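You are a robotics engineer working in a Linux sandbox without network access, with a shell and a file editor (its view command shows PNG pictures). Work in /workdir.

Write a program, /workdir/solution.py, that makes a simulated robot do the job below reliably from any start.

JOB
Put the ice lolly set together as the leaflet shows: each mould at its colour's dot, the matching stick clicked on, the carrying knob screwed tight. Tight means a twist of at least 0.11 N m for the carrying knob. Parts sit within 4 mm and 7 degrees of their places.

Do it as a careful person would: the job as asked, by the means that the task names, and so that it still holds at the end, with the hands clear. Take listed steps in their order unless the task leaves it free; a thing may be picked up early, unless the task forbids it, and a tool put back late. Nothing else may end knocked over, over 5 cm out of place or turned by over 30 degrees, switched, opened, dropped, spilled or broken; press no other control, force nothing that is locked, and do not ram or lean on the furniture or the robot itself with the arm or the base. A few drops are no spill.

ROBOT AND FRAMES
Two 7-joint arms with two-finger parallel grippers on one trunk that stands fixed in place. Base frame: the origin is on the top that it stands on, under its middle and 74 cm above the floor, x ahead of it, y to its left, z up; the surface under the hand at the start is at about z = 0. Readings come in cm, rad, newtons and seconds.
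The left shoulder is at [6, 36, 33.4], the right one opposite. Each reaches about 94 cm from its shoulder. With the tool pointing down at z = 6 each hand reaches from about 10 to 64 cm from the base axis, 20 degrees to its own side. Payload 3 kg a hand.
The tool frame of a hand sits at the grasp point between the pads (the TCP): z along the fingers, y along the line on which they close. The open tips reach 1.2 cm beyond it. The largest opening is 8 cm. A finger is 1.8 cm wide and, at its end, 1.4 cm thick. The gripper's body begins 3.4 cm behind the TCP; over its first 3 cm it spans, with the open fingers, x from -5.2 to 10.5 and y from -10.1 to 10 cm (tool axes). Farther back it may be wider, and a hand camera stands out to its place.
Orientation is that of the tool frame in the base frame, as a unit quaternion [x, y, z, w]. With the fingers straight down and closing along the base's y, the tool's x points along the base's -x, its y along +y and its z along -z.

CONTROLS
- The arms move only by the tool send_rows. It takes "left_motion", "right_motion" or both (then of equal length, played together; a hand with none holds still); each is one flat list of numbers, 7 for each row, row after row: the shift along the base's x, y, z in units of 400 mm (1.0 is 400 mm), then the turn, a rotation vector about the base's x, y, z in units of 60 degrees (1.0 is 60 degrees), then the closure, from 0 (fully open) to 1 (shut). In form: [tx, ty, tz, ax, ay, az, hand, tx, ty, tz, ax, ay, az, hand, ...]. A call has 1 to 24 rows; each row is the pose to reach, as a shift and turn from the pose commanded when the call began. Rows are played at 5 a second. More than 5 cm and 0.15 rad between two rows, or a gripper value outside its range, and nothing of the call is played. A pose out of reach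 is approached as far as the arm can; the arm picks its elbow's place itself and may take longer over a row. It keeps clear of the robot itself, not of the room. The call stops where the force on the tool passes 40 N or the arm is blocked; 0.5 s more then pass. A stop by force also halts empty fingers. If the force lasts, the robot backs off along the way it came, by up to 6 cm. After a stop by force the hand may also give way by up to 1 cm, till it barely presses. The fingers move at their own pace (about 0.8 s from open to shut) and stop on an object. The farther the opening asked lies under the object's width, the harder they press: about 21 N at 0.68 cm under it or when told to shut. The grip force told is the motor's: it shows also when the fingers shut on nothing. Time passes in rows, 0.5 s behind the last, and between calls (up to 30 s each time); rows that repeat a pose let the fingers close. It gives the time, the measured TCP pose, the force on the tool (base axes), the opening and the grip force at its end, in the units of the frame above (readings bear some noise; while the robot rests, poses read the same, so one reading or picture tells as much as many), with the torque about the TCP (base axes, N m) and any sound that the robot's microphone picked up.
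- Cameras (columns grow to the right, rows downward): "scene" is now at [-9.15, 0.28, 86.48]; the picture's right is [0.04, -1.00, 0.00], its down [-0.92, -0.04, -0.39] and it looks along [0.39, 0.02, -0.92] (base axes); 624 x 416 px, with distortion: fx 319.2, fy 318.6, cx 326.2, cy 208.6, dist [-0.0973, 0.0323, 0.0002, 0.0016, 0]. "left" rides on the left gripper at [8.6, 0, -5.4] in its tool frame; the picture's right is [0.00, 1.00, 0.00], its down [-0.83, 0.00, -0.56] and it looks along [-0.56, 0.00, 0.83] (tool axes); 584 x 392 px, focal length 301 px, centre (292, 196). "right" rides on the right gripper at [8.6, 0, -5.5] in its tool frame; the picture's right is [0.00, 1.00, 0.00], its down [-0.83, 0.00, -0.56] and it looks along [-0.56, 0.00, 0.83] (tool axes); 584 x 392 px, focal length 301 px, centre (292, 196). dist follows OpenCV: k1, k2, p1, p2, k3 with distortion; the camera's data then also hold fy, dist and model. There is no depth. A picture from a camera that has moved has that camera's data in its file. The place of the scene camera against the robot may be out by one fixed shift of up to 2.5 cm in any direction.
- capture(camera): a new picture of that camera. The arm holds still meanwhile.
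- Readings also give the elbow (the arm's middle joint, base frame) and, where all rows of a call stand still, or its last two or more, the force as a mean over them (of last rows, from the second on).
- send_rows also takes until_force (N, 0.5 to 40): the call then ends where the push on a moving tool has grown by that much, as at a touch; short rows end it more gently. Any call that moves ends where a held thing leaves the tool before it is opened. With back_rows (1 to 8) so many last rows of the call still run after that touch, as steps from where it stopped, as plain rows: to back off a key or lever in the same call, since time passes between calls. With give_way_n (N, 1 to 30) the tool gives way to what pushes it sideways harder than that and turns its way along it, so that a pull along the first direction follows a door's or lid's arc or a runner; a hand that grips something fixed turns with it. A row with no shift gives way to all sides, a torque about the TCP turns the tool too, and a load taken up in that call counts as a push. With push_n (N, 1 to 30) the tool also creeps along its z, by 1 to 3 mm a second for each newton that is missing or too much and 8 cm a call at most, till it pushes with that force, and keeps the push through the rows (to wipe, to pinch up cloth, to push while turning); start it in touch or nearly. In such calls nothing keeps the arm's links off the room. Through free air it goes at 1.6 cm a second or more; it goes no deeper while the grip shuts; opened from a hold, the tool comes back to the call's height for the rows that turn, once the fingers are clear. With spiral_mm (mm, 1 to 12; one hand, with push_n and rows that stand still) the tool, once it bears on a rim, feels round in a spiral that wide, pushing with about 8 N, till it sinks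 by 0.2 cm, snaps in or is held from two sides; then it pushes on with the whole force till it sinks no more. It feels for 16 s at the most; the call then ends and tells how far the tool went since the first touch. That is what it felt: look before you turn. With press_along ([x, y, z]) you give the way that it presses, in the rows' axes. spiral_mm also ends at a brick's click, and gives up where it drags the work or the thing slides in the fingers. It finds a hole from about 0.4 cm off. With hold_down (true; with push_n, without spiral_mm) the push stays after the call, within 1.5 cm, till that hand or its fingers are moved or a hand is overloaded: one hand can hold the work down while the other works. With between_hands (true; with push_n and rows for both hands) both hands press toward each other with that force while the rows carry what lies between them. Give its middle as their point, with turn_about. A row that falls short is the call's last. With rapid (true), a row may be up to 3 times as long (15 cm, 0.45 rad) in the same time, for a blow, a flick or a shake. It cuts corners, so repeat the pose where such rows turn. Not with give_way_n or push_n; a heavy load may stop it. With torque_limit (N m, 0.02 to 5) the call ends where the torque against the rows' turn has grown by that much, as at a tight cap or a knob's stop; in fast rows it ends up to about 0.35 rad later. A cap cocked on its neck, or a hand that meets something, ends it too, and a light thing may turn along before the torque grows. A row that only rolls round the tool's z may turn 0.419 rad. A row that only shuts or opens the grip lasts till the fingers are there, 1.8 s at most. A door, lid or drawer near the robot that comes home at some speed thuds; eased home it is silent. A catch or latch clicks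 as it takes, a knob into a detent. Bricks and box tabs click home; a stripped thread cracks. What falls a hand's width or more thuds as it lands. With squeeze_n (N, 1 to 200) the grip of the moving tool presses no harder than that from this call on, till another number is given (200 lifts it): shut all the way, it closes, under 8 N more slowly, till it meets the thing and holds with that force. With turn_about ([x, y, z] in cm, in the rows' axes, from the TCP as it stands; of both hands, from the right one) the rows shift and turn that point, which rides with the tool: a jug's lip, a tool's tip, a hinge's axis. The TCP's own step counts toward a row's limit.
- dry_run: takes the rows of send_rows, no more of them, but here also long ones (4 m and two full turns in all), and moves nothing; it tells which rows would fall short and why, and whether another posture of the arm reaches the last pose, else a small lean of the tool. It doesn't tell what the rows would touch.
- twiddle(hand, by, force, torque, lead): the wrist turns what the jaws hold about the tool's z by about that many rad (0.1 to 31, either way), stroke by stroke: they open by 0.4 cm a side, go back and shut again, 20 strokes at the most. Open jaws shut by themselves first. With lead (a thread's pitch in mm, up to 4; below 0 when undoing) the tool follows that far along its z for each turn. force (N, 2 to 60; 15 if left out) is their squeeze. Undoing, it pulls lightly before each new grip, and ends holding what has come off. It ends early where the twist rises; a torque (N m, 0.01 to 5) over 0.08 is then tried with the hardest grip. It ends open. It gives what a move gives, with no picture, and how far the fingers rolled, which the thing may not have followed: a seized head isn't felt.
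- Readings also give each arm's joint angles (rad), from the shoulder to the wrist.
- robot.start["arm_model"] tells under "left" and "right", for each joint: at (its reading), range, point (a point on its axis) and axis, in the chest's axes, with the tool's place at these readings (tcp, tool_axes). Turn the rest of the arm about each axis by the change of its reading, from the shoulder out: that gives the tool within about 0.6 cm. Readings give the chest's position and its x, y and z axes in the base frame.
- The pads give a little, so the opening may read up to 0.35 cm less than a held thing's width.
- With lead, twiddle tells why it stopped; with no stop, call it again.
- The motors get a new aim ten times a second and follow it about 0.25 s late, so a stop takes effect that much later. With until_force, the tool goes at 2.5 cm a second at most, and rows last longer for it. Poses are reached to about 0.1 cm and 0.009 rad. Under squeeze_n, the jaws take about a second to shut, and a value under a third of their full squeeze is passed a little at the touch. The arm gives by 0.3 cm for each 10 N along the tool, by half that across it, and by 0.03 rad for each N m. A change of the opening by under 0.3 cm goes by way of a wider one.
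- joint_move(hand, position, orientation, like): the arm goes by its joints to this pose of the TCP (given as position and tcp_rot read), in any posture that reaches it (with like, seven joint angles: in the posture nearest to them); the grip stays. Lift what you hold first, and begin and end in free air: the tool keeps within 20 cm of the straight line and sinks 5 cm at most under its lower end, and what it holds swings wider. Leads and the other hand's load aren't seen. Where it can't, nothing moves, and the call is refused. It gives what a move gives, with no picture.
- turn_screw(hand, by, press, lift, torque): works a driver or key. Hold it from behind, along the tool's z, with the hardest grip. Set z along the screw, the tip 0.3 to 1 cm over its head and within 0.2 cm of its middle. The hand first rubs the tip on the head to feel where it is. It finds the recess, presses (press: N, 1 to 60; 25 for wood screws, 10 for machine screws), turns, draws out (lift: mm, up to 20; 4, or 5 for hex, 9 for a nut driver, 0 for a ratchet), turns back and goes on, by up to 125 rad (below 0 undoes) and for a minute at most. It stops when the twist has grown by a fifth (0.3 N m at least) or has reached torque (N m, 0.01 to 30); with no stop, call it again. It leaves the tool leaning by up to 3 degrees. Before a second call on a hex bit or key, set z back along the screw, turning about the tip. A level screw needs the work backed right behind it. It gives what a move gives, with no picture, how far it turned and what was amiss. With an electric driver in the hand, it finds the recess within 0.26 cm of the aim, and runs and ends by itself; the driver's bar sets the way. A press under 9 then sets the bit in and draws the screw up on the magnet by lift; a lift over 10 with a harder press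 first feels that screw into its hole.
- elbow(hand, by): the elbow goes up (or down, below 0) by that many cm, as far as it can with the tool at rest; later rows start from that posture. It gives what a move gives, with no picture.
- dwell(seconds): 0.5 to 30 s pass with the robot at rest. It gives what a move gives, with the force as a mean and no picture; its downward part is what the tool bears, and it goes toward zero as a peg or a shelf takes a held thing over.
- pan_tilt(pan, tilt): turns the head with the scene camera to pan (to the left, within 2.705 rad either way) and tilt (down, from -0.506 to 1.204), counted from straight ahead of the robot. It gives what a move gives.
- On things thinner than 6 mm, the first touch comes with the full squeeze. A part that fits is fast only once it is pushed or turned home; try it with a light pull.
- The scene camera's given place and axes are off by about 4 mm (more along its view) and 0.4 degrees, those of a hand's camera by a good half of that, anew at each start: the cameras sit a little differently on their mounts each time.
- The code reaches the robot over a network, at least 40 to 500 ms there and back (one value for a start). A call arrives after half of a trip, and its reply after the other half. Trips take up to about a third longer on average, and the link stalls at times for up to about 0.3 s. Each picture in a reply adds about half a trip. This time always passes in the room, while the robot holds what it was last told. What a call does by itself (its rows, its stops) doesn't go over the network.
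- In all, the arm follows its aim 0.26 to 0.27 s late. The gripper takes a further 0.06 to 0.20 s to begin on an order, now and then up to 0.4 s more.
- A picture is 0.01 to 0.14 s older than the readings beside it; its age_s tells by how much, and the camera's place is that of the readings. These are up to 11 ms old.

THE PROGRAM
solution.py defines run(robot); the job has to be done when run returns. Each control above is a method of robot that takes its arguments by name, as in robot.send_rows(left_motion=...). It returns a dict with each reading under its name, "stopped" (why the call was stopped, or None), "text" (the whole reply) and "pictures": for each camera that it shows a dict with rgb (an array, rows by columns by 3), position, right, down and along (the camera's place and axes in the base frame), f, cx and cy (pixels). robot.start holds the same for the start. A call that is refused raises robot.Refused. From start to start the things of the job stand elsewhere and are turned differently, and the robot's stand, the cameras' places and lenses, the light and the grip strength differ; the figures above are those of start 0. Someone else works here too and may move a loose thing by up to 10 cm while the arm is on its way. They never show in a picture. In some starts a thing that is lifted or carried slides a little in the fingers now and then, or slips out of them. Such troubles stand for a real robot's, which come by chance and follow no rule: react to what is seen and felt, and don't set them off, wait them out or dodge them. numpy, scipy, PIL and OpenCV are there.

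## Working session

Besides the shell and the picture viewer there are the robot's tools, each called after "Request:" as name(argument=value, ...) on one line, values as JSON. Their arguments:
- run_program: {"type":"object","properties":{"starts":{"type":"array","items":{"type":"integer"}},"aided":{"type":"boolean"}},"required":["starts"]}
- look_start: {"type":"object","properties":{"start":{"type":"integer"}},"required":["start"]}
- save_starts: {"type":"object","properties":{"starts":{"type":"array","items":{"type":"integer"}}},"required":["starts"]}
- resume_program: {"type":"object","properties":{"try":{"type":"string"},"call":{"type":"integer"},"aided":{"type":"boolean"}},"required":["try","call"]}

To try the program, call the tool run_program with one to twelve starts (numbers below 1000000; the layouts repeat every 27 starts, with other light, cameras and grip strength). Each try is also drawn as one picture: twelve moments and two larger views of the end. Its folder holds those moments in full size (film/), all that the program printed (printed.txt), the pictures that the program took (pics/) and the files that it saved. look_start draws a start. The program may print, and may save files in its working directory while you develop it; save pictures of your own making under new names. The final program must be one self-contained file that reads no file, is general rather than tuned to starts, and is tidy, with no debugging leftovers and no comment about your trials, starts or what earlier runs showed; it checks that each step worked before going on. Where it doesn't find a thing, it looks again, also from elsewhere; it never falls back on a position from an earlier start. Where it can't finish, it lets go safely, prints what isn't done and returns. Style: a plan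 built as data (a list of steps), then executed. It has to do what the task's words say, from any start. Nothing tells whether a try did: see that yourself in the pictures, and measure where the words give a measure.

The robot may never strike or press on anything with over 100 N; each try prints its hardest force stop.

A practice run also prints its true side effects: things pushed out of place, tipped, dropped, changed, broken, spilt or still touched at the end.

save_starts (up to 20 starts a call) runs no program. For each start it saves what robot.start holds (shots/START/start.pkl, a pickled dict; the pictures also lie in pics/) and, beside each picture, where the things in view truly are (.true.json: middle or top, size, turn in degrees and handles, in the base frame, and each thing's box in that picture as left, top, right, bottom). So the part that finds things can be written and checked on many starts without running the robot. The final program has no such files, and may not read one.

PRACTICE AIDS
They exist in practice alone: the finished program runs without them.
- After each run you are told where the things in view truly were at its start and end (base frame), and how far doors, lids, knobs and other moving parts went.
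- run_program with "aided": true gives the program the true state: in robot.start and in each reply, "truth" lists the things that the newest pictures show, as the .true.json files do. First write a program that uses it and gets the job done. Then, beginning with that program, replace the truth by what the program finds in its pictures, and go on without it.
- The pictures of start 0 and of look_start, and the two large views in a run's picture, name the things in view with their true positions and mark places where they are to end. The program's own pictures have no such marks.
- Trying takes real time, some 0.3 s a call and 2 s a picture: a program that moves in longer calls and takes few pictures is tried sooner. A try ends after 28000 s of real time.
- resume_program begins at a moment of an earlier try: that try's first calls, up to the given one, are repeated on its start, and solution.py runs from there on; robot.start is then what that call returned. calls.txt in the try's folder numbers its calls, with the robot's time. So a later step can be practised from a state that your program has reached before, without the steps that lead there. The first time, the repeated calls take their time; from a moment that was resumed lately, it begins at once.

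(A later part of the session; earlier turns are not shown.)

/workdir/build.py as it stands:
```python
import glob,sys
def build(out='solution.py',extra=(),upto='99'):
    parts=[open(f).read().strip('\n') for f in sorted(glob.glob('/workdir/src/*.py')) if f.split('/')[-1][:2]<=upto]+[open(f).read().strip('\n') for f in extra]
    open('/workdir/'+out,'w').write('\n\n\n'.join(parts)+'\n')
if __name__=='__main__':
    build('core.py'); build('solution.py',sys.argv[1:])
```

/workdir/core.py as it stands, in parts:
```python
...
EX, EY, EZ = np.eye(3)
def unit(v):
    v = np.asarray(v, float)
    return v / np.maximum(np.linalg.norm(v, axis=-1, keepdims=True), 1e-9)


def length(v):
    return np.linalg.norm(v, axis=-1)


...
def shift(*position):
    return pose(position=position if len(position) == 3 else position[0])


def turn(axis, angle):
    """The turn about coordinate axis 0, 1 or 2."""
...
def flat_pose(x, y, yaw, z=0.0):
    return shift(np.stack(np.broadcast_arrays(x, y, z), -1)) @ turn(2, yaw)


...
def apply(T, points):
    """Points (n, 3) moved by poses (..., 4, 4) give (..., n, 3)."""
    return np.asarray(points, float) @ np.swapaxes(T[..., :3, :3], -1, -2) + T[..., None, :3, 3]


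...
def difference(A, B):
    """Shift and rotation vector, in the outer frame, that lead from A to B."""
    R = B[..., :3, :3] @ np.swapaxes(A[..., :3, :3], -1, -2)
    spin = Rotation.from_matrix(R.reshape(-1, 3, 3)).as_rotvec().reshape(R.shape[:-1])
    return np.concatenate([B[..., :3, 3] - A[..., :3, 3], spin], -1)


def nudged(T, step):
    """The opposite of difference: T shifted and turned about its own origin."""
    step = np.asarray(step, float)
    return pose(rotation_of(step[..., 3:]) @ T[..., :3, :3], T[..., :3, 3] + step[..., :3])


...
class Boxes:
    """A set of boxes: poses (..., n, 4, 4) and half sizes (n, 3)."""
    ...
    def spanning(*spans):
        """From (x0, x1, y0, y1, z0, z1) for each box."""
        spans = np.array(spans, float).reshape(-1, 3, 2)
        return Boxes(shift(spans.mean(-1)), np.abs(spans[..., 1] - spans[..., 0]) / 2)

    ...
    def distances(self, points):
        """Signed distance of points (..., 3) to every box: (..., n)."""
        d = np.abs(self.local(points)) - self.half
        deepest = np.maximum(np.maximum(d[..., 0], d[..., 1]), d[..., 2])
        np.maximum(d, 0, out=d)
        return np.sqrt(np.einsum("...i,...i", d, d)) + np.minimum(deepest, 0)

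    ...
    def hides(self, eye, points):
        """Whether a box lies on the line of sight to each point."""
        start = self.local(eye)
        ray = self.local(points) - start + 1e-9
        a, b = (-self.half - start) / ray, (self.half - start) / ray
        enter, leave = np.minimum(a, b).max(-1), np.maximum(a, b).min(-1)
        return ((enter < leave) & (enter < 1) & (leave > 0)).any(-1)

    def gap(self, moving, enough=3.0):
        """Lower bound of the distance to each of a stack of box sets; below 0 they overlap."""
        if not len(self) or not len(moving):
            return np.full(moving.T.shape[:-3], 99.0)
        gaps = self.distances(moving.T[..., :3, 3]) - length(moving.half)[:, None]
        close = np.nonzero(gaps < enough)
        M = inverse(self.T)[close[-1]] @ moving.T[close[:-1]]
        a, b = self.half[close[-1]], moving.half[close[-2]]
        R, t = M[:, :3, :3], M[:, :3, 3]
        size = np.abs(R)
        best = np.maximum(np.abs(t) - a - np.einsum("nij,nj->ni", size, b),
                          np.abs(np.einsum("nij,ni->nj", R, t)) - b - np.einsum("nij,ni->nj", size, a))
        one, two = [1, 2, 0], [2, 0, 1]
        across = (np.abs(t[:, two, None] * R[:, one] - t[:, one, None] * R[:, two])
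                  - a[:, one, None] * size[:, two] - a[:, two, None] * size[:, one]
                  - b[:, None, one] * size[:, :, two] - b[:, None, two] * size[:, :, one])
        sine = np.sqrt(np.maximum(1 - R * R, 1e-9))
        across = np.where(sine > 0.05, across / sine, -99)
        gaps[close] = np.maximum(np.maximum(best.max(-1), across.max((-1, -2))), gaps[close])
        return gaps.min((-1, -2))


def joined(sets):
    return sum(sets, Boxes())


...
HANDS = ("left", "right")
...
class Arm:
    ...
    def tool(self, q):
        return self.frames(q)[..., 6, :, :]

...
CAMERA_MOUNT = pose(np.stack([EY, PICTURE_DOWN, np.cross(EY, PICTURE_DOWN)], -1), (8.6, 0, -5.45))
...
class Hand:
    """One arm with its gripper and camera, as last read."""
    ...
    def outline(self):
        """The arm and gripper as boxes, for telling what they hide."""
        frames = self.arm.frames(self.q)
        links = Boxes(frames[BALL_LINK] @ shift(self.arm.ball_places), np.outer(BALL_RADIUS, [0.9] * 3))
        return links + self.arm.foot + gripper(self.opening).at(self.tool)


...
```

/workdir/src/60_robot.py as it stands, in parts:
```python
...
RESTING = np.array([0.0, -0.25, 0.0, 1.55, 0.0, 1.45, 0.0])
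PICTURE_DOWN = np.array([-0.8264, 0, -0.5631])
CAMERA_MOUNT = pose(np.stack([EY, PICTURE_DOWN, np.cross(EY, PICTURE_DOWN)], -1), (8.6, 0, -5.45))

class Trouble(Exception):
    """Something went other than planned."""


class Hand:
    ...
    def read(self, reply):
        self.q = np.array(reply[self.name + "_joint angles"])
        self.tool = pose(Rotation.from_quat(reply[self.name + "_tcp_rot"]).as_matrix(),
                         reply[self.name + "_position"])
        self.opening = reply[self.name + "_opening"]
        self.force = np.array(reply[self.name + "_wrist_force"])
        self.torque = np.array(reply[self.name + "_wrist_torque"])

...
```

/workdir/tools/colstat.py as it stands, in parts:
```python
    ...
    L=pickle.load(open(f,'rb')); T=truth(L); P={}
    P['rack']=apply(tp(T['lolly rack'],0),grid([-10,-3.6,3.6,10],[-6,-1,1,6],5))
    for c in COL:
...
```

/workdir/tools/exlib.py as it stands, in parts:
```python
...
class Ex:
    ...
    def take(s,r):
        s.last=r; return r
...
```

```bash
cd /workdir && cat > src/40_things.py <<'E'
# ----------------------------------------------------------------------------
# The things of the job.  Each has its z along its upright axis and its x along
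# its longer side.
# ----------------------------------------------------------------------------

def rounded(width, depth, radius, z):
    """The outline of a rectangle with round corners."""
    angle = np.pi / 2 * (np.arange(4)[:, None] + np.linspace(0, 1, 4))
    corner = np.array([[1, 1], [-1, 1], [-1, -1], [1, -1]]) * [width / 2 - radius, depth / 2 - radius]
    xy = corner[:, None] + radius * np.stack([np.cos(angle), np.sin(angle)], -1)
    return np.column_stack([xy.reshape(-1, 2), np.full(16, z)])


def slab(width, depth, radius, low, high):
    return np.concatenate([rounded(width, depth, radius, z) for z in (low, high)])


def ring(radius, z, count=12):
    angle = 2 * np.pi * np.arange(count) / count
    return np.column_stack([radius * np.cos(angle), radius * np.sin(angle), np.full(count, z)])


def rod(radius, low, high):
    return np.concatenate([ring(radius, low), ring(radius, high)])


def tongue(width, thickness, root, tip):
    """A flat bar along z with a round end."""
    angle, out = np.linspace(0, np.pi, 7), np.sign(tip - root) * width / 2
    side = [(width / 2 * np.cos(a), tip - out + out * np.sin(a)) for a in angle]
    side += [(-width / 2, root), (width / 2, root)]
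    return np.array([(x, y, z) for x, z in side for y in (-thickness / 2, thickness / 2)])


class Shape:
    """Convex pieces, each given by its corners, and boxes that enclose them."""

    def __init__(self, *pieces, boxes=None, is_round=False):
        self.pieces, self.is_round = pieces, is_round
        self.points = np.concatenate(pieces)
        self.boxes = boxes or Boxes.spanning(*[np.stack([p.min(0), p.max(0)], -1) for p in pieces])


COLOURS = ("red", "orange", "yellow", "green", "blue", "purple")

MOULD = Shape(np.concatenate([rounded(3.95, 1.95, 0.3, -4.0), rounded(4.6, 2.6, 0.5, 4.0)]),
              boxes=Boxes.spanning((-2.3, 2.3, -1.3, 1.3, 0, 4), (-2.12, 2.12, -1.12, 1.12, -4, 0)))
STICK = Shape(tongue(1.2, 0.3, 0.3, -4.7), slab(3.8, 1.8, 0.3, 0.3, 0.9),
              slab(5.4, 3.2, 0.6, 0.9, 1.3), tongue(2.2, 1.2, 1.3, 4.7))
KNOB = Shape(rod(0.75, -5.15, -3.55), rod(0.6, -3.55, 3.45), rod(1.6, 3.45, 5.15), is_round=True)

RACK_TOP, STUD_TOP, STAND_TOP, BLOCK_TOP = 5.0, 6.3, 6.8, 2.2
RACK = Shape(slab(22.6, 13.6, 0, 0, RACK_TOP), slab(0.7, 0.7, 0, RACK_TOP, STUD_TOP))
RACK_SLOTS = {colour: np.array([7.2 * (k % 3 - 1), 3.4 if k < 3 else -3.4, 0]) for k, colour in enumerate(COLOURS)}
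RACK_DOTS = {colour: np.array([x, np.sign(y) * 5.75, RACK_TOP]) for colour, (x, y, _) in RACK_SLOTS.items()}
DOTS = {colour: Shape(ring(0.78, 0, 24) + dot) for colour, dot in RACK_DOTS.items()}

# The drying stand is a bridge: a plate on two walls.
STAND = Shape(slab(25, 17, 0, 0, STAND_TOP),
              boxes=Boxes.spanning((-12.5, 12.5, -8.5, 8.5, 6.1, STAND_TOP),
                                   (-12.5, -11.8, -8.5, 8.5, 0, 6.1), (11.8, 12.5, -8.5, 8.5, 0, 6.1)))
STAND_SLOTS = np.array([(x, y, 5.9) for x in (-7.8, 0, 7.8) for y in (-4, 4)])

# The leaflet stands like a tent; its printed side faces its -y.
LEAFLET_FOOT, LEAFLET_TOP = np.array([0, -9.65, 0]), np.array([0, 3.75, 26.5])
LEAFLET = Shape(
    np.array([edge + [x, 0, 0] for edge in (LEAFLET_FOOT, LEAFLET_TOP) for x in (-21, 21)]),
    boxes=(Boxes.spanning((-21, 21, 0, 0.6, 0, 29.7)).at(shift(LEAFLET_FOOT) @ turn(0, -0.468))
           + Boxes.spanning((-21, 21, -4, 9.65, 0, 9), (-21, 21, 0, 8, 9, 19), (-21, 21, 3, 6, 19, 26.5))))


class Thing:
    """Something on the table, or in a hand; its pose is None while it is not known."""

    def __init__(self, name, shape, colour):
        self.name, self.shape, self.colour = name, shape, colour
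        self.pose = None

    def solids(self):
        return Boxes() if self.pose is None else self.shape.boxes.at(self.pose)
E
cat > src/45_vision.py <<'E'
# ----------------------------------------------------------------------------
# Pictures, and fitting shapes to them.
# ----------------------------------------------------------------------------

# Hue, its tolerance (degrees) and the saturation from which a colour counts.
HUES = {"red": (0, 11, 0.36), "orange": (24, 11, 0.57), "yellow": (50, 13, 0.55),
        "green": (128, 28, 0.26), "blue": (220, 18, 0.37), "purple": (266, 24, 0.22)}
WOOD_TINT = np.array([1.11, 1.0, 0.80])


def ramp(value, zero, one):
    return np.clip((value - zero) / (one - zero), 0, 1)


class Lens:
    """What has been learnt about one camera: how it sits on its mount, and its colour cast."""

    def __init__(self):
        self.offset = np.eye(4)
        self.gains = np.ones(3, np.float32)

    def balance(self, views):
        wood = np.concatenate([view.rgb[view.map("wood") > 0.5][::20] for view in views])
        if len(wood) > 100:
            self.gains = np.clip(WOOD_TINT / np.median(wood / wood[:, 1:2], 0), 0.85, 1.15).astype(np.float32)
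        for view in views:
            view.maps.clear()


class View:
    """A picture, with the parts of the robot that may be in it."""

    def __init__(self, picture, lens, robot):
        self.rgb = np.asarray(picture["rgb"], np.float32)
        self.given = pose(np.array([picture[k] for k in ("right", "down", "along")]).T, picture["position"])
        self.focus, self.centre = picture["f"], np.array([picture["cx"], picture["cy"]]) - 0.5
        self.lens, self.robot = lens, robot[robot.distances(self.given[:3, 3]) > 1.0]
        self.maps = {}

    def pose(self):
        return self.given @ self.lens.offset

    def eye(self):
        return self.pose()[:3, 3]

    def project(self, points):
        """Pixel of each point, and its depth."""
        camera = self.pose()
        local = (points - camera[:3, 3]) @ camera[:3, :3]
        return self.centre + self.focus * local[..., :2] / np.maximum(local[..., 2:], 0.1), local[..., 2]

    def on_plane(self, pixels, z):
        camera = self.pose()
        rays = np.column_stack([(pixels - self.centre) / self.focus, np.ones(len(pixels))]) @ camera[:3, :3].T
        return camera[:3, 3] + rays * ((z - camera[2, 3]) / np.minimum(rays[:, 2], -1e-3))[:, None]

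    def frames(self, pixels, border=3):
        return ((pixels > border) & (pixels < np.array(self.rgb.shape[1::-1]) - 1 - border)).all(-1)

    def shows(self, points, solids=Boxes()):
        pixels, depth = self.project(points)
        shown = self.frames(pixels) & (depth > 1)
        shown[shown] = ~(self.robot + solids).hides(self.eye(), points[shown])
        return shown

    def unmasked(self):
        """1 where the robot is not in the picture."""
        if "unmasked" not in self.maps:
            mask = np.ones(self.rgb.shape[:2], np.float32)
            for pixels, depth in zip(*self.project(self.robot.corners())):
                if (depth > 1.5).sum() > 3:
                    cv2.fillConvexPoly(mask, cv2.convexHull(pixels[depth > 1.5].astype(np.int32)), 0)
            self.maps["unmasked"] = mask
        return self.maps["unmasked"]

    def map(self, colour):
        """From 0 to 1 for each pixel: how surely it has that colour."""
        if "hsv" not in self.maps:
            self.maps["hsv"] = cv2.cvtColor(cv2.GaussianBlur(self.rgb, (0, 0), 0.5) * self.lens.gains,
                                            cv2.COLOR_RGB2HSV)
        if colour not in self.maps:
            hue, saturation, value = cv2.split(self.maps["hsv"])
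            saturation = saturation * value / (value + 3)
            warmth = saturation * np.cos(np.radians(hue - 38))
            if colour in HUES:
                middle, tolerance, least = HUES[colour]
                off = np.abs((hue - middle + 180) % 360 - 180)
                sure = ramp(off, tolerance + 4, tolerance - 3) * ramp(saturation, least - 0.08, least + 0.08)
            elif colour == "wood":
                sure = ramp(warmth, 0.13, 0.22) * ramp(saturation, 0.6, 0.5) * ramp(np.abs(hue - 39), 22, 15)
            elif colour == "paper":
                sure = ramp(saturation, 0.23, 0.13) * ramp(value, 40, 60)
            elif colour == "white":
                sure = ramp(warmth, 0.14, 0.04) * ramp(saturation, 0.36, 0.28) * ramp(value, 45, 70)
            else:
                sure = np.max([self.map(other) for other in COLOURS], 0)
            self.maps[colour] = sure.astype(np.float32)
        return self.maps[colour]


def sample(image, pixels):
    flat = np.float32(pixels).reshape(-1, 2)
    padded = np.resize(flat, (len(flat) // 512 + 1, 512, 2))
    values = cv2.remap(image, padded, None, cv2.INTER_LINEAR, borderMode=cv2.BORDER_REPLICATE)
    return values.reshape((-1,) + image.shape[2:])[:len(flat)].reshape(pixels.shape[:-1] + image.shape[2:])


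def silhouette(view, shape, T):
    """Points of a shape that lie on its outline in a picture, with the outward direction there."""
    hulls = []
    for piece in shape.pieces:
        pixels, depth = view.project(apply(T, piece))
        if depth.min() > 1:
            order = cv2.convexHull(np.float32(pixels), returnPoints=False).ravel()
            edge = pixels[np.roll(order, -1)] - pixels[order]
            hulls.append((piece[order], pixels[order], unit(edge[:, ::-1] * [1, -1]), length(edge)))
    spacing = max(2.0, sum(hull[3].sum() for hull in hulls) / 150)
    points, normals = [np.zeros((0, 3))], [np.zeros((0, 2))]
    for corners, pixels, outward, sides in hulls:
        ends = np.cumsum(sides)
        along = np.arange(spacing / 2, ends[-1], spacing)
        side = np.searchsorted(ends, along)
        share = (1 - (ends[side] - along) / sides[side])[:, None]
        at = corners[side] * (1 - share) + np.roll(corners, -1, 0)[side] * share
        beside = view.project(apply(T, at))[0] + 1.5 * outward[side]
        free = np.ones(len(at), bool)
        for _, others, their_outward, _ in hulls:
            if others is not pixels:
                free &= (beside @ their_outward.T - (others * their_outward).sum(1)).max(1) > 0.5
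        points.append(at[free])
        normals.append(outward[side][free])
    return np.concatenate(points), np.concatenate(normals)


class Edges:
    """Where the outline of a shape really runs in one picture, looked for near where it should."""

    def __init__(self, view, shape, colour, T, solids, reach):
        points, normals = silhouette(view, shape, T)
        places = apply(T, points)
        pixels, depth = view.project(places)
        across = (normals @ view.pose()[:3, :2].T) * depth[:, None] / view.focus
        lifted = places + 0.3 * unit(view.eye() - places)
        shown = view.shows(lifted + 2 * across, solids) & view.shows(lifted - across, solids)
        self.view, self.points, self.normals = view, points[shown], normals[shown]
        self.pixels, self.weights, self.contrast = pixels[shown], np.zeros(0), np.zeros(0)
        if shown.any():
            self.trace(colour, int(np.clip(reach * view.focus / np.median(depth), 2, 25) * 2))

    def trace(self, colour, half):
        steps = np.arange(-half - 6, half + 7) / 2
        lines = self.pixels[:, None] + steps[:, None] * self.normals[:, None]
        sure, rgb = sample(self.view.map(colour), lines), np.sqrt(sample(self.view.rgb, lines) + 8)

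        def moved(values, by):
            return values[:, 6 + by:values.shape[1] - 6 + by]

        inside = np.maximum(moved(sure, -2), moved(sure, -4))
        step = np.maximum(inside - (moved(sure, 4) + moved(sure, 6)) / 2, 0)
        change = moved(rgb, 1) - moved(rgb, -1)
        slope = length(change - 0.6 * change.mean(-1, keepdims=True))
        fit = step * np.sqrt(slope) * np.exp(-0.5 * (steps[6:-6] / (0.45 * half)) ** 2)
        rows, best = np.arange(len(fit)), fit.argmax(1)
        window = np.clip(best[:, None] + np.arange(-3, 4), 0, 2 * half)
        peak = slope[rows[:, None], window]
        peak = np.maximum(peak - 0.5 * peak.max(1, keepdims=True), 0) + 1e-9
        offset = (peak * steps[6:-6][window]).sum(1) / peak.sum(1)
        self.pixels = self.pixels + offset[:, None] * self.normals
        self.weights, self.contrast = step[rows, best], step[:, half]

    def misses(self, T):
        """By how many pixels the outline misses each edge."""
        return ((self.view.project(apply(T, self.points))[0] - self.pixels) * self.normals).sum(-1)


def settle(misses, weights, spread, prior, softness):
    """One robust step for parameters that are zero now; prior is where they are expected."""
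    steps = np.vstack([np.zeros(len(spread)), 1e-4 * np.eye(len(spread))])
    values = misses(steps)
    now, slopes = values[0], (values[1:] - values[0]).T / 1e-4
    step = np.zeros(len(spread))
    for _ in range(3):
        trust = 0.5 * weights / (1 + ((now + slopes @ step) / softness) ** 2) / softness ** 2
        information = slopes.T @ (trust[:, None] * slopes) + np.diag(spread ** -2.0)
        step = np.linalg.solve(information, prior / spread ** 2 - slopes.T @ (trust * now))
    return step


ANY_POSE = np.array([3, 3, 3, 0.6, 0.6, 0.6])
ON_TABLE = np.array([3, 3, 1e-3, 1e-4, 1e-4, 0.3])


def fit(views, outlines, T, solids, spread=ANY_POSE, reaches=(1.0, 0.7, 0.5, 0.3, 0.2, 0.15), frame=np.eye(4)):
    """The pose near T at which coloured outlines match the pictures best, and those edges.

    The pose may vary by about spread, in shifts and turns along the axes of frame.
    """
    expected, axes = T, np.kron(np.eye(2), frame[:3, :3])
    edges = []
    for reach in reaches:
        edges = [Edges(view, shape, colour, T, solids, reach) for view in views for shape, colour in outlines]
        edges = [found for found in edges if len(found.points)]
        if not edges:
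            break
        step = settle(lambda steps: np.hstack([found.misses(nudged(T, steps @ axes.T)) for found in edges]),
                      np.concatenate([found.weights for found in edges]), spread,
                      difference(T, expected) @ axes, max(0.6, 4 * reach))
        T = nudged(T, axes @ step)
    return T, edges


def match(edges):
    """From 0 to 1: how much of an outline is really there.  A few points alone count for little."""
    contrast = np.concatenate([np.zeros(0)] + [found.contrast for found in edges])
    return contrast.sum() / (len(contrast) + 12)
E
cat > tools/dev.py <<'E'
import sys; sys.path[:0]=['/workdir','/workdir/tools']
from core import *
import pickle,glob,time,re
def truth(L): return {t['name']:t for l in L for t in (l.get('truth') or [])}
def tp(t,z=None): return flat_pose(t['centre'][0],t['centre'][1],np.radians(t['yaw']),t['centre'][2] if z is None else z)
def load(f):
    L=pickle.load(open(f,'rb')); s=int(re.search(r'start(\d+)',f).group(1))
    d=pickle.load(open(f'/workdir/shots/{s%27}/start.pkl','rb')); hands=[Hand(h,d) for h in HANDS]
    lens={h:Lens() for h in HANDS}; V=[]
    for l in L:
        if l['cam']=='scene': continue
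        for h in hands: h.q=l['q'][h.name]; h.tool=l['tool'][h.name]; h.opening=l['opening'][h.name]
        v=View(l['pic'],lens[l['cam']],joined(h.outline() for h in hands)); v.tag=l['tag']; v.cam=l['cam']; v.log=l; V.append(v)
    return V,lens,truth(L),d,hands
def draw(view,items,sc=2,centre=None,size=None):
    """items: (shape,T,bgr)"""
    im=cv2.resize(view.rgb[...,::-1].astype(np.uint8),None,fx=sc,fy=sc,interpolation=cv2.INTER_CUBIC)
    for shape,T,col in items:
        if T is None: continue
        p,n=silhouette(view,shape,T)
        for u,v in (view.project(apply(T,p))[0]+.5)*sc:
            if abs(u)<1e4 and abs(v)<1e4: cv2.circle(im,(int(u),int(v)),1,col,-1)
    if centre is not None:
        u,v=((view.project(np.asarray(centre))[0])*sc).clip(-1e4,1e4); im=cv2.warpAffine(im,np.float32([[1,0,size/2-u],[0,1,size/2-v]]),(size,size))
    return im
def tile(ims,cols,out):
    ims=list(ims)
    while len(ims)%cols: ims.append(ims[0]*0)
    cv2.imwrite(out,np.vstack([np.hstack(ims[k:k+cols]) for k in range(0,len(ims),cols)]))
FILES=sorted(glob.glob('/workdir/runs/008_*/log.pkl'),key=lambda f:int(re.search(r'start(\d+)',f).group(1)))
E
cat > /tmp/t.py <<'E'
from dev import *
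def calibrate(views,lenses,T,nominal=0.0,mode='cam'):
    for reach in (0.8,0.5,0.3,0.2,0.15):
        edges=[Edges(v,DOTS[c],c,T,Boxes(),reach) for v in views for c in COLOURS]; edges=[e for e in edges if len(e.points)>8 and e.weights.mean()>.6]
        base=[l.offset for l in lenses]
        def misses(steps):
            out=[]
            for s in steps:
                for k,l in enumerate(lenses): l.offset=nudged(base[k],s[6+6*k:12+6*k])
                out.append(np.concatenate([e.misses(nudged(T,s[:6])) for e in edges]))
            return np.array(out)
        spread=np.concatenate([[3,3,1e-3,1e-4,1e-4,.3]]+[[.25,.25,.25,.005,.005,.005]]*2)
        s=settle(misses,np.concatenate([e.weights for e in edges]),spread,np.concatenate([np.zeros(6)]+[difference(b,np.eye(4)) for b in base]),max(.6,4*reach))
        r=misses([s])[0]; T=nudged(T,s[:6])
    # centre errors per dot
    cen=[];rad=[]
    for e in edges:
        m=e.misses(T); A=np.column_stack([e.normals,np.ones(len(m))]); x=np.linalg.lstsq(A,m,rcond=None)[0]; cen.append(x[:2]); rad.append(x[2])
    return T,np.sqrt(np.mean(np.square(cen))),np.mean(rad),np.std(r)
for f in FILES:
    o=[]
    for mode in ('cam','tcp','fk'):
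        V,lens,Tr,d,hands=load(f); V=[v for v in V if v.tag in('survey','rack')]
        for v in V:
            if mode=='tcp': v.given=v.log['tool'][v.cam]@CAMERA_MOUNT
            if mode=='fk': v.given=hands[HANDS.index(v.cam)].arm.tool(v.log['q'][v.cam])@CAMERA_MOUNT
        T0=tp(Tr['lolly rack'],0); T,c,r,s=calibrate(V,list(lens.values()),T0)
        o.append(f'{mode} {c:.2f}')
        if mode=='cam': o+=[f'rad {r:.2f}',(difference(T0,T)[[0,1,5]]*[1,1,57]).round(2)]+[(difference(np.eye(4),l.offset)*[1,1,1,57,57,57]).round(2) for l in lens.values()]
    print(f[18:26],*o)
E
python build.py; cd tools; PYTHONPATH=. python /tmp/t.py
```

```text
Traceback (most recent call last):
  File "/tmp/t.py", line 1, in <module>
    from dev import *
  File "/workdir/tools/dev.py", line 2, in <module>
    from core import *
  File "/workdir/core.py", line 5, in <module>
    import cv2
ModuleNotFoundError: No module named 'cv2'
```

```bash
cd /workdir; echo $PYTHONPATH; cat > py <<'E'
#!/bin/bash
cd /workdir; OMP_NUM_THREADS=1 OPENBLAS_NUM_THREADS=1 PYTHONPATH=$PYTHONPATH:/workdir:/workdir/tools exec python "$@"
E
chmod +x py; time ./py /tmp/t.py
```

```text
start0/l cam 0.32 rad 0.40 [-0.04  0.09  0.27] [ 0.03  0.07 -0.1   0.21 -0.07  0.14] [ 0.1  -0.05  0.32 -0.07 -0.09  0.12] tcp 0.22 fk 0.20
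start1/l cam 0.38 rad 0.09 [-0.12  0.01 -0.25] [-0.24 -0.23  0.23 -0.13  0.06  0.47] [-0.03 -0.34 -0.07 -0.44  0.07 -0.25] tcp 0.33 fk 0.35
start2/l cam 0.26 rad 0.42 [-0.03 -0.02 -0.48] [-0.18 -0.27  0.25  0.05  0.26  0.24] [-0.05  0.01 -0.3   0.11  0.27  0.12] tcp 0.24 fk 0.31
start6/l cam 0.36 rad 0.39 [-0.03 -0.1   0.49] [-0.06 -0.31  0.21 -0.21  0.06 -0.05] [-0.11 -0.05  0.04  0.42  0.1   0.05] tcp 0.41 fk 0.36
start9/l cam 0.30 rad 0.03 [-0.1   0.1  -0.45] [-0.02 -0.21  0.02  0.01  0.21  0.28] [ 0.06 -0.21 -0.1   0.06  0.11  0.11] tcp 0.30 fk 0.46
start11/ cam 0.31 rad 0.16 [-0.04  0.02 -0.5 ] [-0.01 -0.49 -0.04 -0.05  0.12 -0.15] [ 0.08 -0.35 -0.16 -0.29 -0.08 -0.1 ] tcp 0.42 fk 0.58
start14/ cam 0.29 rad 0.28 [-0.19  0.09 -0.05] [-0.01 -0.1   0.19 -0.    0.04  0.03] [ 0.37  0.03 -0.18  0.05 -0.43  0.19] tcp 0.32 fk 0.32
start15/ cam 0.33 rad 0.33 [0.02 0.06 0.15] [-0.09 -0.28 -0.39 -0.04  0.13  0.29] [ 0.13 -0.2   0.03 -0.12  0.01  0.03] tcp 0.27 fk 0.44
start17/ cam 0.23 rad 0.23 [-0.16 -0.07  0.42] [-0.17 -0.33  0.67 -0.09 -0.16  0.12] [ 0.24  0.06  0.18 -0.12 -0.06  0.02] tcp 0.20 fk 0.33
start19/ cam 0.32 rad 0.23 [ 0.01 -0.01 -0.05] [-0.39 -0.31  0.16  0.03  0.25  0.2 ] [ 0.27 -0.08  0.12 -0.08  0.03  0.1 ] tcp 0.29 fk 0.51
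start23/ cam 0.29 rad 0.17 [-0.19  0.    0.36] [ 0.11 -0.19  0.3  -0.25  0.16 -0.08] [ 0.06  0.    0.19 -0.17 -0.04  0.07] tcp 0.34 fk 0.34
start24/ cam 0.36 rad 0.25 [ 0.02 -0.01  0.35] [-0.08 -0.24  0.73 -0.06  0.09 -0.29] [-0.08 -0.28 -0.17 -0.24  0.15 -0.1 ] tcp 0.51 fk 0.59
real	0m54.686s
user	0m53.508s
sys	0m0.968s
```

```bash
cd /workdir; cat > /tmp/t.py <<'E'
from dev import *
import os
if not os.path.exists('/tmp/dots.pkl'):
  D=[]
  for f in FILES:
    V,lens,Tr,d,hands=load(f); T0=tp(Tr['lolly rack'],0); obs=[]
    for v in V:
        for c in COLOURS:
            T,e=fit([v],[(DOTS[c],c)],T0,Boxes(),np.array([1,1,1e-3,1e-4,1e-4,1e-4]),(.8,.5,.3,.2))
            if e and match(e)>.4:
                e=e[0]; p,_=silhouette(v,DOTS[c],T)
                if len(e.points)==len(p) and e.weights.min()>.6:
                    m=e.misses(T); A=np.column_stack([e.normals,np.ones(len(m))]); x=np.linalg.lstsq(A,m,rcond=None)[0]
                    obs.append(dict(c=c,uv=v.project(apply(T,[RACK_DOTS[c]])[0])[0]-x[:2],cam=v.given,tcp=v.log['tool'][v.cam]@CAMERA_MOUNT,fk=hands[HANDS.index(v.cam)].arm.tool(v.log['q'][v.cam])@CAMERA_MOUNT,h=HANDS.index(v.cam),tag=v.tag,view=V.index(v)))
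    D.append((T0,obs))
  pickle.dump(D,open('/tmp/dots.pkl','wb'))
D=pickle.load(open('/tmp/dots.pkl','rb'))
for mode in ('cam','tcp','fk','mix'):
  S=[]
  for T0,obs in D:
    G=np.array([o[mode] if mode!='mix' else nudged(o['cam'],difference(o['cam'],o['tcp'])/2) for o in obs]); S.append((T0,G,np.array([o['h'] for o in obs]),np.array([RACK_DOTS[o['c']] for o in obs]),np.array([o['uv'] for o in obs])))
  def res(x,split=False):
    g=x[:12]; out=[];pr=[g[:6]/[.3,.02,.02,.01,2,2],g[6:]/[.5,.5,.5,.01,.01,.01]]
    for k,(T0,G,h,P,uv) in enumerate(S):
        y=x[12+15*k:27+15*k]; T=nudged(T0,[y[0],y[1],g[0],0,0,y[2]]); X=apply(T,P*[1+g[1],1+g[2],1])
        C=G@nudged(np.eye(4),y[3:].reshape(2,6)+g[6:])[h]; Y=np.einsum('nij,ni->nj',C[:,:3,:3],X-C[:,:3,3])
        out.append((np.array([291.5,195.5])+g[4:6]+301.3*(1+g[3])*Y[:,:2]/Y[:,2:]-uv).ravel()); pr.append(y/([.1,.1,.01]+[.2,.2,.2,.004,.004,.004]*2))
    if split: return out
    return np.concatenate([np.concatenate(out)/.3]+pr)
  r=least_squares(res,np.zeros(12+15*len(S))); x=r.x; out=res(x,True)
  within=[]
  for (T0,obs),o in zip(D,out):
    o=o.reshape(-1,2); vi=np.array([q['view'] for q in obs])
    for k in set(vi):
        if (vi==k).sum()>2: within+=list(o[vi==k]-o[vi==k].mean(0))
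  print(mode,'rms',np.std(np.concatenate(out)).round(3),'within view',np.std(within).round(3),'z,sx,sy,f,cx,cy',x[:6].round(3),'mean',(x[6:12]*[1,1,1,57,57,57]).round(2))
  Y=x[12:].reshape(-1,15); print('  rack',Y[:,:2].mean(0).round(3),Y[:,:2].std(0).round(3),'off std',(Y[:,3:].reshape(-1,6).std(0)*[1,1,1,57,57,57]).round(2))
E
time ./py /tmp/t.py
```

```text
cam rms 0.179 within view 0.085 z,sx,sy,f,cx,cy [ 0.138 -0.    -0.001 -0.001  0.052  0.088] mean [ 0.02 -0.08  0.03  0.    0.   -0.01]
  rack [-0.     0.023] [0.071 0.05 ] off std [0.11 0.13 0.25 0.15 0.13 0.15]
tcp rms 0.191 within view 0.104 z,sx,sy,f,cx,cy [ 0.142 -0.    -0.001  0.001  0.45   0.022] mean [ 0.04 -0.02 -0.01  0.1   0.04 -0.07]
  rack [0.002 0.006] [0.03 0.04] off std [0.12 0.12 0.24 0.15 0.16 0.15]
fk rms 0.322 within view 0.142 z,sx,sy,f,cx,cy [ 0.127  0.    -0.001  0.001  0.181  0.223] mean [ 0.04 -0.02 -0.01  0.08  0.01 -0.  ]
  rack [-0.012  0.006] [0.034 0.047] off std [0.13 0.15 0.24 0.18 0.16 0.17]
mix rms 0.138 within view 0.065 z,sx,sy,f,cx,cy [ 0.14  -0.    -0.001 -0.     0.248  0.051] mean [ 0.03 -0.05  0.01  0.05  0.02 -0.04]
  rack [0.001 0.015] [0.045 0.039] off std [0.11 0.12 0.24 0.14 0.13 0.14]
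real	0m21.681s
user	0m21.291s
sys	0m0.390s
```

```bash
cd /workdir
python - <<'E'
s=open('src/40_things.py').read()
s=s.replace("= 5.0, 6.3, 6.8, 2.2","= 5.14, 6.3, 6.8, 2.2").replace("ring(0.78, 0, 24)","ring(0.755, 0, 24)")
open('src/40_things.py','w').write(s)
s=open('src/45_vision.py').read()
s=s.replace('''    """A picture, with the parts of the robot that may be in it."""

    def __init__(self, picture, lens, robot):''','''    """A picture, with the parts of the robot that may be in it.

    The picture's own data and the tool's reading both tell where the camera is; they are averaged.
    """

    def __init__(self, picture, tool, lens, robot):''')
s=s.replace('''        self.focus, self.centre =''','''        gap = difference(self.given, tool @ CAMERA_MOUNT)
        if length(gap[:3]) < 0.3:
            self.given = nudged(self.given, gap / 2)
        self.focus, self.centre =''')
s=s.replace('''WOOD_TINT = np.array([1.11, 1.0, 0.80])
''','''WOOD_TINT = np.array([1.11, 1.0, 0.80])

PICTURE_DOWN = np.array([-0.8264, 0, -0.5631])
CAMERA_MOUNT = pose(np.stack([EY, PICTURE_DOWN, np.cross(EY, PICTURE_DOWN)], -1), (8.56, 0, -5.47))
MOUNT_SPREAD = np.array([0.13, 0.13, 0.27, 0.003, 0.003, 0.003])
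''')
open('src/45_vision.py','w').write(s)
s=open('src/60_robot.py').read()
i=s.index('PICTURE_DOWN'); j=s.index('\n\nclass Trouble'); s=s[:i]+s[j:]
open('src/60_robot.py','w').write(s)
s=open('tools/dev.py').read()
s=s.replace("View(l['pic'],lens","View(l['pic'],l['tool'][l['cam']],lens")
open('tools/dev.py','w').write(s)
E
cat > src/50_finding.py <<'E'
# ----------------------------------------------------------------------------
# Finding things in a set of pictures.
# ----------------------------------------------------------------------------

class Volume:
    """A grid of points and what each picture shows at them."""

    def __init__(self, views, low, high, step, solids=None):
        self.views, self.low, self.step = views, np.array(low, float), step
        self.points = np.stack(np.meshgrid(*[np.arange(a, b, step, dtype=np.float32) for a, b in zip(low, high)],
                                           indexing="ij"), -1)
        self.pixels, self.shown = [], []
        for view in views:
            pixels, depth = view.project(self.points)
            shown = view.frames(pixels) & (depth > 3) & (sample(view.unmasked(), pixels) > 0.9)
            if solids:
                shown[shown] = ~solids.hides(view.eye(), self.points[shown])
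            self.pixels.append(np.float32(pixels[shown]))
            self.shown.append(shown)
        self.count = np.sum(self.shown, 0)

    def gather(self, image_of, blur, combine=np.add):
        """The sum, or another combination, of one image for each picture."""
        result = np.zeros(self.count.shape, np.float32)
        for view, pixels, shown in zip(self.views, self.pixels, self.shown):
            image = cv2.GaussianBlur(image_of(view), (0, 0), blur)
            result[shown] = combine(result[shown], sample(image, pixels))
        return result

    def somewhere(self, image_of, blur=1.5):
        """High where at least one picture has it, and a half where none sees the point."""
        return np.where(self.count > 0, self.gather(image_of, blur, np.maximum), 0.5).astype(np.float32)

    def scan(self, values, centres, turns, probes):
        """The mean of values at the probes, for each centre and each turn of the probes about it."""
        strides = np.array([values.shape[1] * values.shape[2], values.shape[2], 1])
        offsets = (np.rint(apply(turns, probes) / self.step) @ strides).astype(np.int32)
        bases = (np.rint((centres - self.low) / self.step) @ strides).astype(np.int32)
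        return np.array([values.take(base + offsets, mode="clip").mean(-1) for base in bases])


def lattice(xs, ys, zs):
    return np.array(list(itertools.product(xs, ys, zs)), float)


def best_of(scores, centres, turns):
    centre, which = np.unravel_index(scores.argmax(), scores.shape)
    return shift(centres[centre]) @ turns[which], scores.max()


def find_rack(views):
    """The pose that explains most of the small round patches of colour as the rack's dots."""
    marks, kinds = [], []
    for view, (kind, colour) in itertools.product(views, enumerate(COLOURS)):
        patches = np.uint8(view.map(colour) > 0.5)
        for contour in cv2.findContours(patches, cv2.RETR_EXTERNAL, cv2.CHAIN_APPROX_NONE)[0]:
            if 10 < len(contour) < 200:
                centre, radius = cv2.minEnclosingCircle(np.float32(view.on_plane(contour[:, 0], RACK_TOP)[:, :2]))
                if 0.5 < radius < 0.95:
                    marks.append(complex(*centre))
                    kinds.append(kind)
    marks, kinds = np.array(marks), np.array(kinds, int)
    dots = np.array([complex(*RACK_DOTS[colour][:2]) for colour in COLOURS])[kinds]
    seen, true = marks[:, None] - marks, dots[:, None] - dots
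    i, j = np.nonzero((true != 0) & (np.abs(np.abs(seen) - np.abs(true)) < 0.7))
    if not len(i):
        return None
    spin = np.exp(1j * np.angle(seen[i, j] / true[i, j]))
    centre = marks[i] - spin * dots[i]
    explained = np.abs(centre[:, None] + spin[:, None] * dots - marks) < 0.8
    best = explained.sum(1).argmax()
    if len(set(kinds[explained[best]])) < 3:
        return None
    return flat_pose(centre[best].real, centre[best].imag, np.angle(spin[best]))


def dot_edges(views, rack, solids, reach):
    edges = [Edges(view, DOTS[colour], colour, rack, solids, reach) for view in views for colour in COLOURS]
    return [found for found in edges if len(found.points) > 8 and found.weights.mean() > 0.5]


def calibrate(views, lenses, rack, solids):
    """Fits the rack's pose and the cameras' seats on their mounts to the dots; gives that pose."""
    spread = np.concatenate([ON_TABLE] + [MOUNT_SPREAD] * len(lenses))
    for reach in (0.8, 0.4, 0.2, 0.15):
        edges, seats = dot_edges(views, rack, solids, reach), [lens.offset for lens in lenses]

        def misses(step):
            for lens, seat, part in zip(lenses, seats, step[6:].reshape(-1, 6)):
                lens.offset = nudged(seat, part)
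            moved = nudged(rack, step[:6])
            return np.concatenate([found.misses(moved) for found in edges])

        prior = np.concatenate([np.zeros(6)] + [difference(seat, np.eye(4)) for seat in seats])
        step = settle(lambda steps: np.array([misses(step) for step in steps]),
                      np.concatenate([found.weights for found in edges]), spread, prior, max(0.6, 4 * reach))
        misses(step)
        rack = nudged(rack, step[:6])
    return rack


def find_table(views):
    """Where the wood ends at the back, at the right and at the left."""
    top = Volume(views, (0, -90, 0), (95, 90, 0.1), 0.25)
    wood = top.gather(lambda view: view.map("wood"), 0.7, np.maximum)[..., 0]
    seen = top.count[..., 0] > 0

    def end(axis, sign, beyond):
        share = (wood.sum(1 - axis) / (seen.sum(1 - axis) + 20))[::sign]
        places = np.moveaxis(top.points[..., 0, axis], axis, 0)[::sign, 0]
        drop = np.convolve(share, np.repeat([-1, 1], 6), "same")
        return places[np.argmax(drop * (sign * places > beyond))]

    return end(0, 1, 55), end(1, -1, 48), end(1, 1, 45)


def find_stand(volume, taken):
    """The drying stand: a grey plate with wood to be seen around it."""
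    grey = 1 - volume.somewhere(lambda view: np.maximum(view.map("wood"), 0))
    grey *= volume.somewhere(lambda view: np.maximum(view.map("white"), view.map("bright")))
    centres = volume.points[:, :, round(STAND_TOP / volume.step)]
    centres = centres[grey[:, :, round(STAND_TOP / volume.step)] > 0.6]
    centres = centres[(taken.distances(centres).min(-1) > 6) & (np.abs(centres[:, 1]) < 60)]
    if not len(centres):
        return None
    turns = turn(2, np.radians(np.arange(0, 180, 4)))
    inside = lattice(np.linspace(-11.3, 11.3, 7), np.linspace(-7.3, 7.3, 5), [0])
    around = np.concatenate([lattice(np.linspace(-11, 11, 6), (-10.3, 10.3), [0]),
                             lattice((-14.3, 14.3), np.linspace(-7, 7, 4), [0])])
    scores = volume.scan(grey, centres, turns, inside) - 0.6 * volume.scan(grey, centres, turns, around)
    T, score = best_of(scores, centres * [1, 1, 0], turns)
    return fit(volume.views, [(STAND, "white")], T, taken, ON_TABLE, (1.5, 1.0, 0.5, 0.3))[0] if score > 0.55 else None


def find_leaflet(volume):
    """The leaflet: a large sloping face, turned to the robot, through which no wood is seen."""
    solid = 1 - volume.somewhere(lambda view: view.map("wood"))
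    other = volume.somewhere(lambda view: 1 - view.map("paper"))
    centres = lattice(np.arange(35, 72), np.arange(-30, 31), [0])
    turns = turn(2, np.radians(np.arange(-114, -65, 3)))
    slope = LEAFLET_TOP - LEAFLET_FOOT
    face = np.array([LEAFLET_FOOT + up * slope + [x, 0, 0]
                     for up in (0.04, 0.12, 0.3, 0.6) for x in np.linspace(-19.8, 19.8, 9)])
    before = lattice(np.linspace(-19, 19, 9), [LEAFLET_FOOT[1] - 1.5], [0])
    beside = np.array([LEAFLET_FOOT + up * slope + [x, 0, 0] for up in (0.02, 0.1, 0.2, 0.3) for x in (-22.4, 22.4)])
    scores = (volume.scan(solid, centres, turns, face) + 0.3 * volume.scan(1 - other, centres, turns, face)
              + 0.5 * volume.scan(other, centres, turns, before) + 0.5 * volume.scan(other, centres, turns, beside))
    T, _ = best_of(scores, centres, turns)
    return fit(volume.views, [(LEAFLET, "paper")], T, Boxes(), ON_TABLE, (1.5, 1.0, 0.6))[0]


def find_heaps(volume, left_edge):
    """Boxes for the large patches of colour on the table, such as clothes."""
    heaps = Boxes()
    layer = round(2 / volume.step)
    for colour in COLOURS:
        share = volume.gather(lambda view: view.map(colour), 1.5)[:, :, layer] / np.maximum(volume.count[:, :, layer], 1)
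        patches = ndimage.binary_opening((share > 0.55) & (volume.points[:, :, layer, 1] < left_edge - 1), np.ones((5, 5)))
        labels, count = ndimage.label(patches)
        for label in range(1, count + 1):
            xy = volume.points[:, :, layer, :2][labels == label]
            if len(xy) * volume.step ** 2 > 80:
                variances, axes = np.linalg.eigh(np.cov(xy.T))
                a, b = 2 * np.sqrt(variances)
                spans = [(-u * a, u * a, -v * b, v * b, 0, top)
                         for u, v, top in ((0.85, 0.35, 4), (0.35, 0.85, 4), (0.62, 0.62, 8.5))]
                heaps += Boxes.spanning(*spans).at(flat_pose(*xy.mean(0), np.arctan2(axes[1, 0], axes[0, 0])))
    return heaps
E
sed -i 's/            else:\n                sure = np.max/XX/' src/45_vision.py
cat > /tmp/t.py <<'E'
from dev import *
for f in FILES:
    V,lens,Tr,d,hands=load(f); S=[v for v in V if v.tag=='survey']; t=time.time()
    for h in HANDS: lens[h].balance([v for v in S if v.cam==h])
    R=find_rack(S); R=calibrate([v for v in V if v.tag in('survey','rack')],list(lens.values()),R,Boxes()); t1=time.time()
    tab=find_table(S)
    vol=Volume(S,(-5,-80,0),(85,80,20),1.0)
    lf=find_leaflet(vol); st=find_stand(vol,RACK.boxes.at(R)+LEAFLET.boxes.at(lf)+hands[0].arm.foot+hands[1].arm.foot); hp=find_heaps(vol,tab[2])
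    def e(T,n,sym=False):
        if T is None: return None
        x=difference(tp(Tr[n],0),T)[[0,1,5]]*[1,1,57.3]
        if sym: x[2]=(x[2]+90)%180-90
        return x.round(1)
    print(f[18:26],'rack',e(R,'lolly rack'),'leaf',e(lf,'lolly leaflet'),'stand',e(st,'drying stand',1),'table',np.round(tab,1),hp.T[2::3,:2,3].round().tolist(),hp.half[2::3,:2].round().tolist(),'t %.1f %.1f'%(t1-t,time.time()-t1))
E
python build.py; ./py /tmp/t.py
```

```text
start0/l rack [-0.   0.   0.3] leaf [ 0.1  0.2 -0. ] stand [0.  0.1 0. ] table [ 74.  -55.   67.2] [[62.0, -36.0], [61.0, 48.0]] [[4.0, 6.0], [5.0, 6.0]] t 1.8 2.2
start1/l rack [ 0.  -0.  -0.2] leaf [0.1 0.  0.2] stand [ 0.  0. -0.] table [ 73.8 -60.   62.2] [[63.0, -41.0], [61.0, 43.0]] [[5.0, 6.0], [5.0, 6.0]] t 2.0 2.2
start2/l rack [ 0.   0.  -0.3] leaf [0.1 0.1 0.1] stand [0.1 0.  0.1] table [ 68.8 -55.2  67.2] [[57.0, -36.0], [56.0, 48.0]] [[4.0, 6.0], [5.0, 6.0]] t 1.7 2.3
start6/l rack [ 0.  -0.   0.6] leaf [ 0.1 -0.1  0.1] stand [ 0.   0.  -0.2] table [ 73.8 -70.   52.2] [[62.0, -51.0], [61.0, 32.0]] [[4.0, 7.0], [5.0, 6.0]] t 1.7 1.9/workdir/core.py:534: RuntimeWarning: divide by zero encountered in divide
  self.gains = np.clip(WOOD_TINT / np.median(wood / wood[:, 1:2], 0), 0.85, 1.15).astype(np.float32)
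/workdir/core.py:534: RuntimeWarning: invalid value encountered in divide
  self.gains = np.clip(WOOD_TINT / np.median(wood / wood[:, 1:2], 0), 0.85, 1.15).astype(np.float32)
numpy/linalg/_linalg.py:2431: RuntimeWarning: invalid value encountered in det
  r = _umath_linalg.det(a, signature=signature)
Traceback (most recent call last):
  File "/tmp/t.py", line 14, in <module>
    print(f[18:26],'rack',e(R,'lolly rack'),'leaf',e(lf,'lolly leaflet'),'stand',e(st,'drying stand',1),'table',np.round(tab,1),hp.T[2::3,:2,3].round().tolist(),hp.half[2::3,:2].round().tolist(),'t %.1f %.1f'%(t1-t,time.time()-t1))
                                                   ~^^^^^^^^^^^^^^^^^^^^
  File "/tmp/t.py", line 11, in e
    x=difference(tp(Tr[n],0),T)[[0,1,5]]*[1,1,57.3]
      ~~~~~~~~~~^^^^^^^^^^^^^^^
  File "/workdir/core.py", line 74, in difference
    spin = Rotation.from_matrix(R.reshape(-1, 3, 3)).as_rotvec().reshape(R.shape[:-1])
           ~~~~~~~~~~~~~~~~~~~~^^^^^^^^^^^^^^^^^^^^^
  File "scipy/spatial/transform/_rotation.pyx", line 1159, in scipy.spatial.transform._rotation.Rotation.from_matrix
numpy.linalg.LinAlgError: SVD did not converge
```

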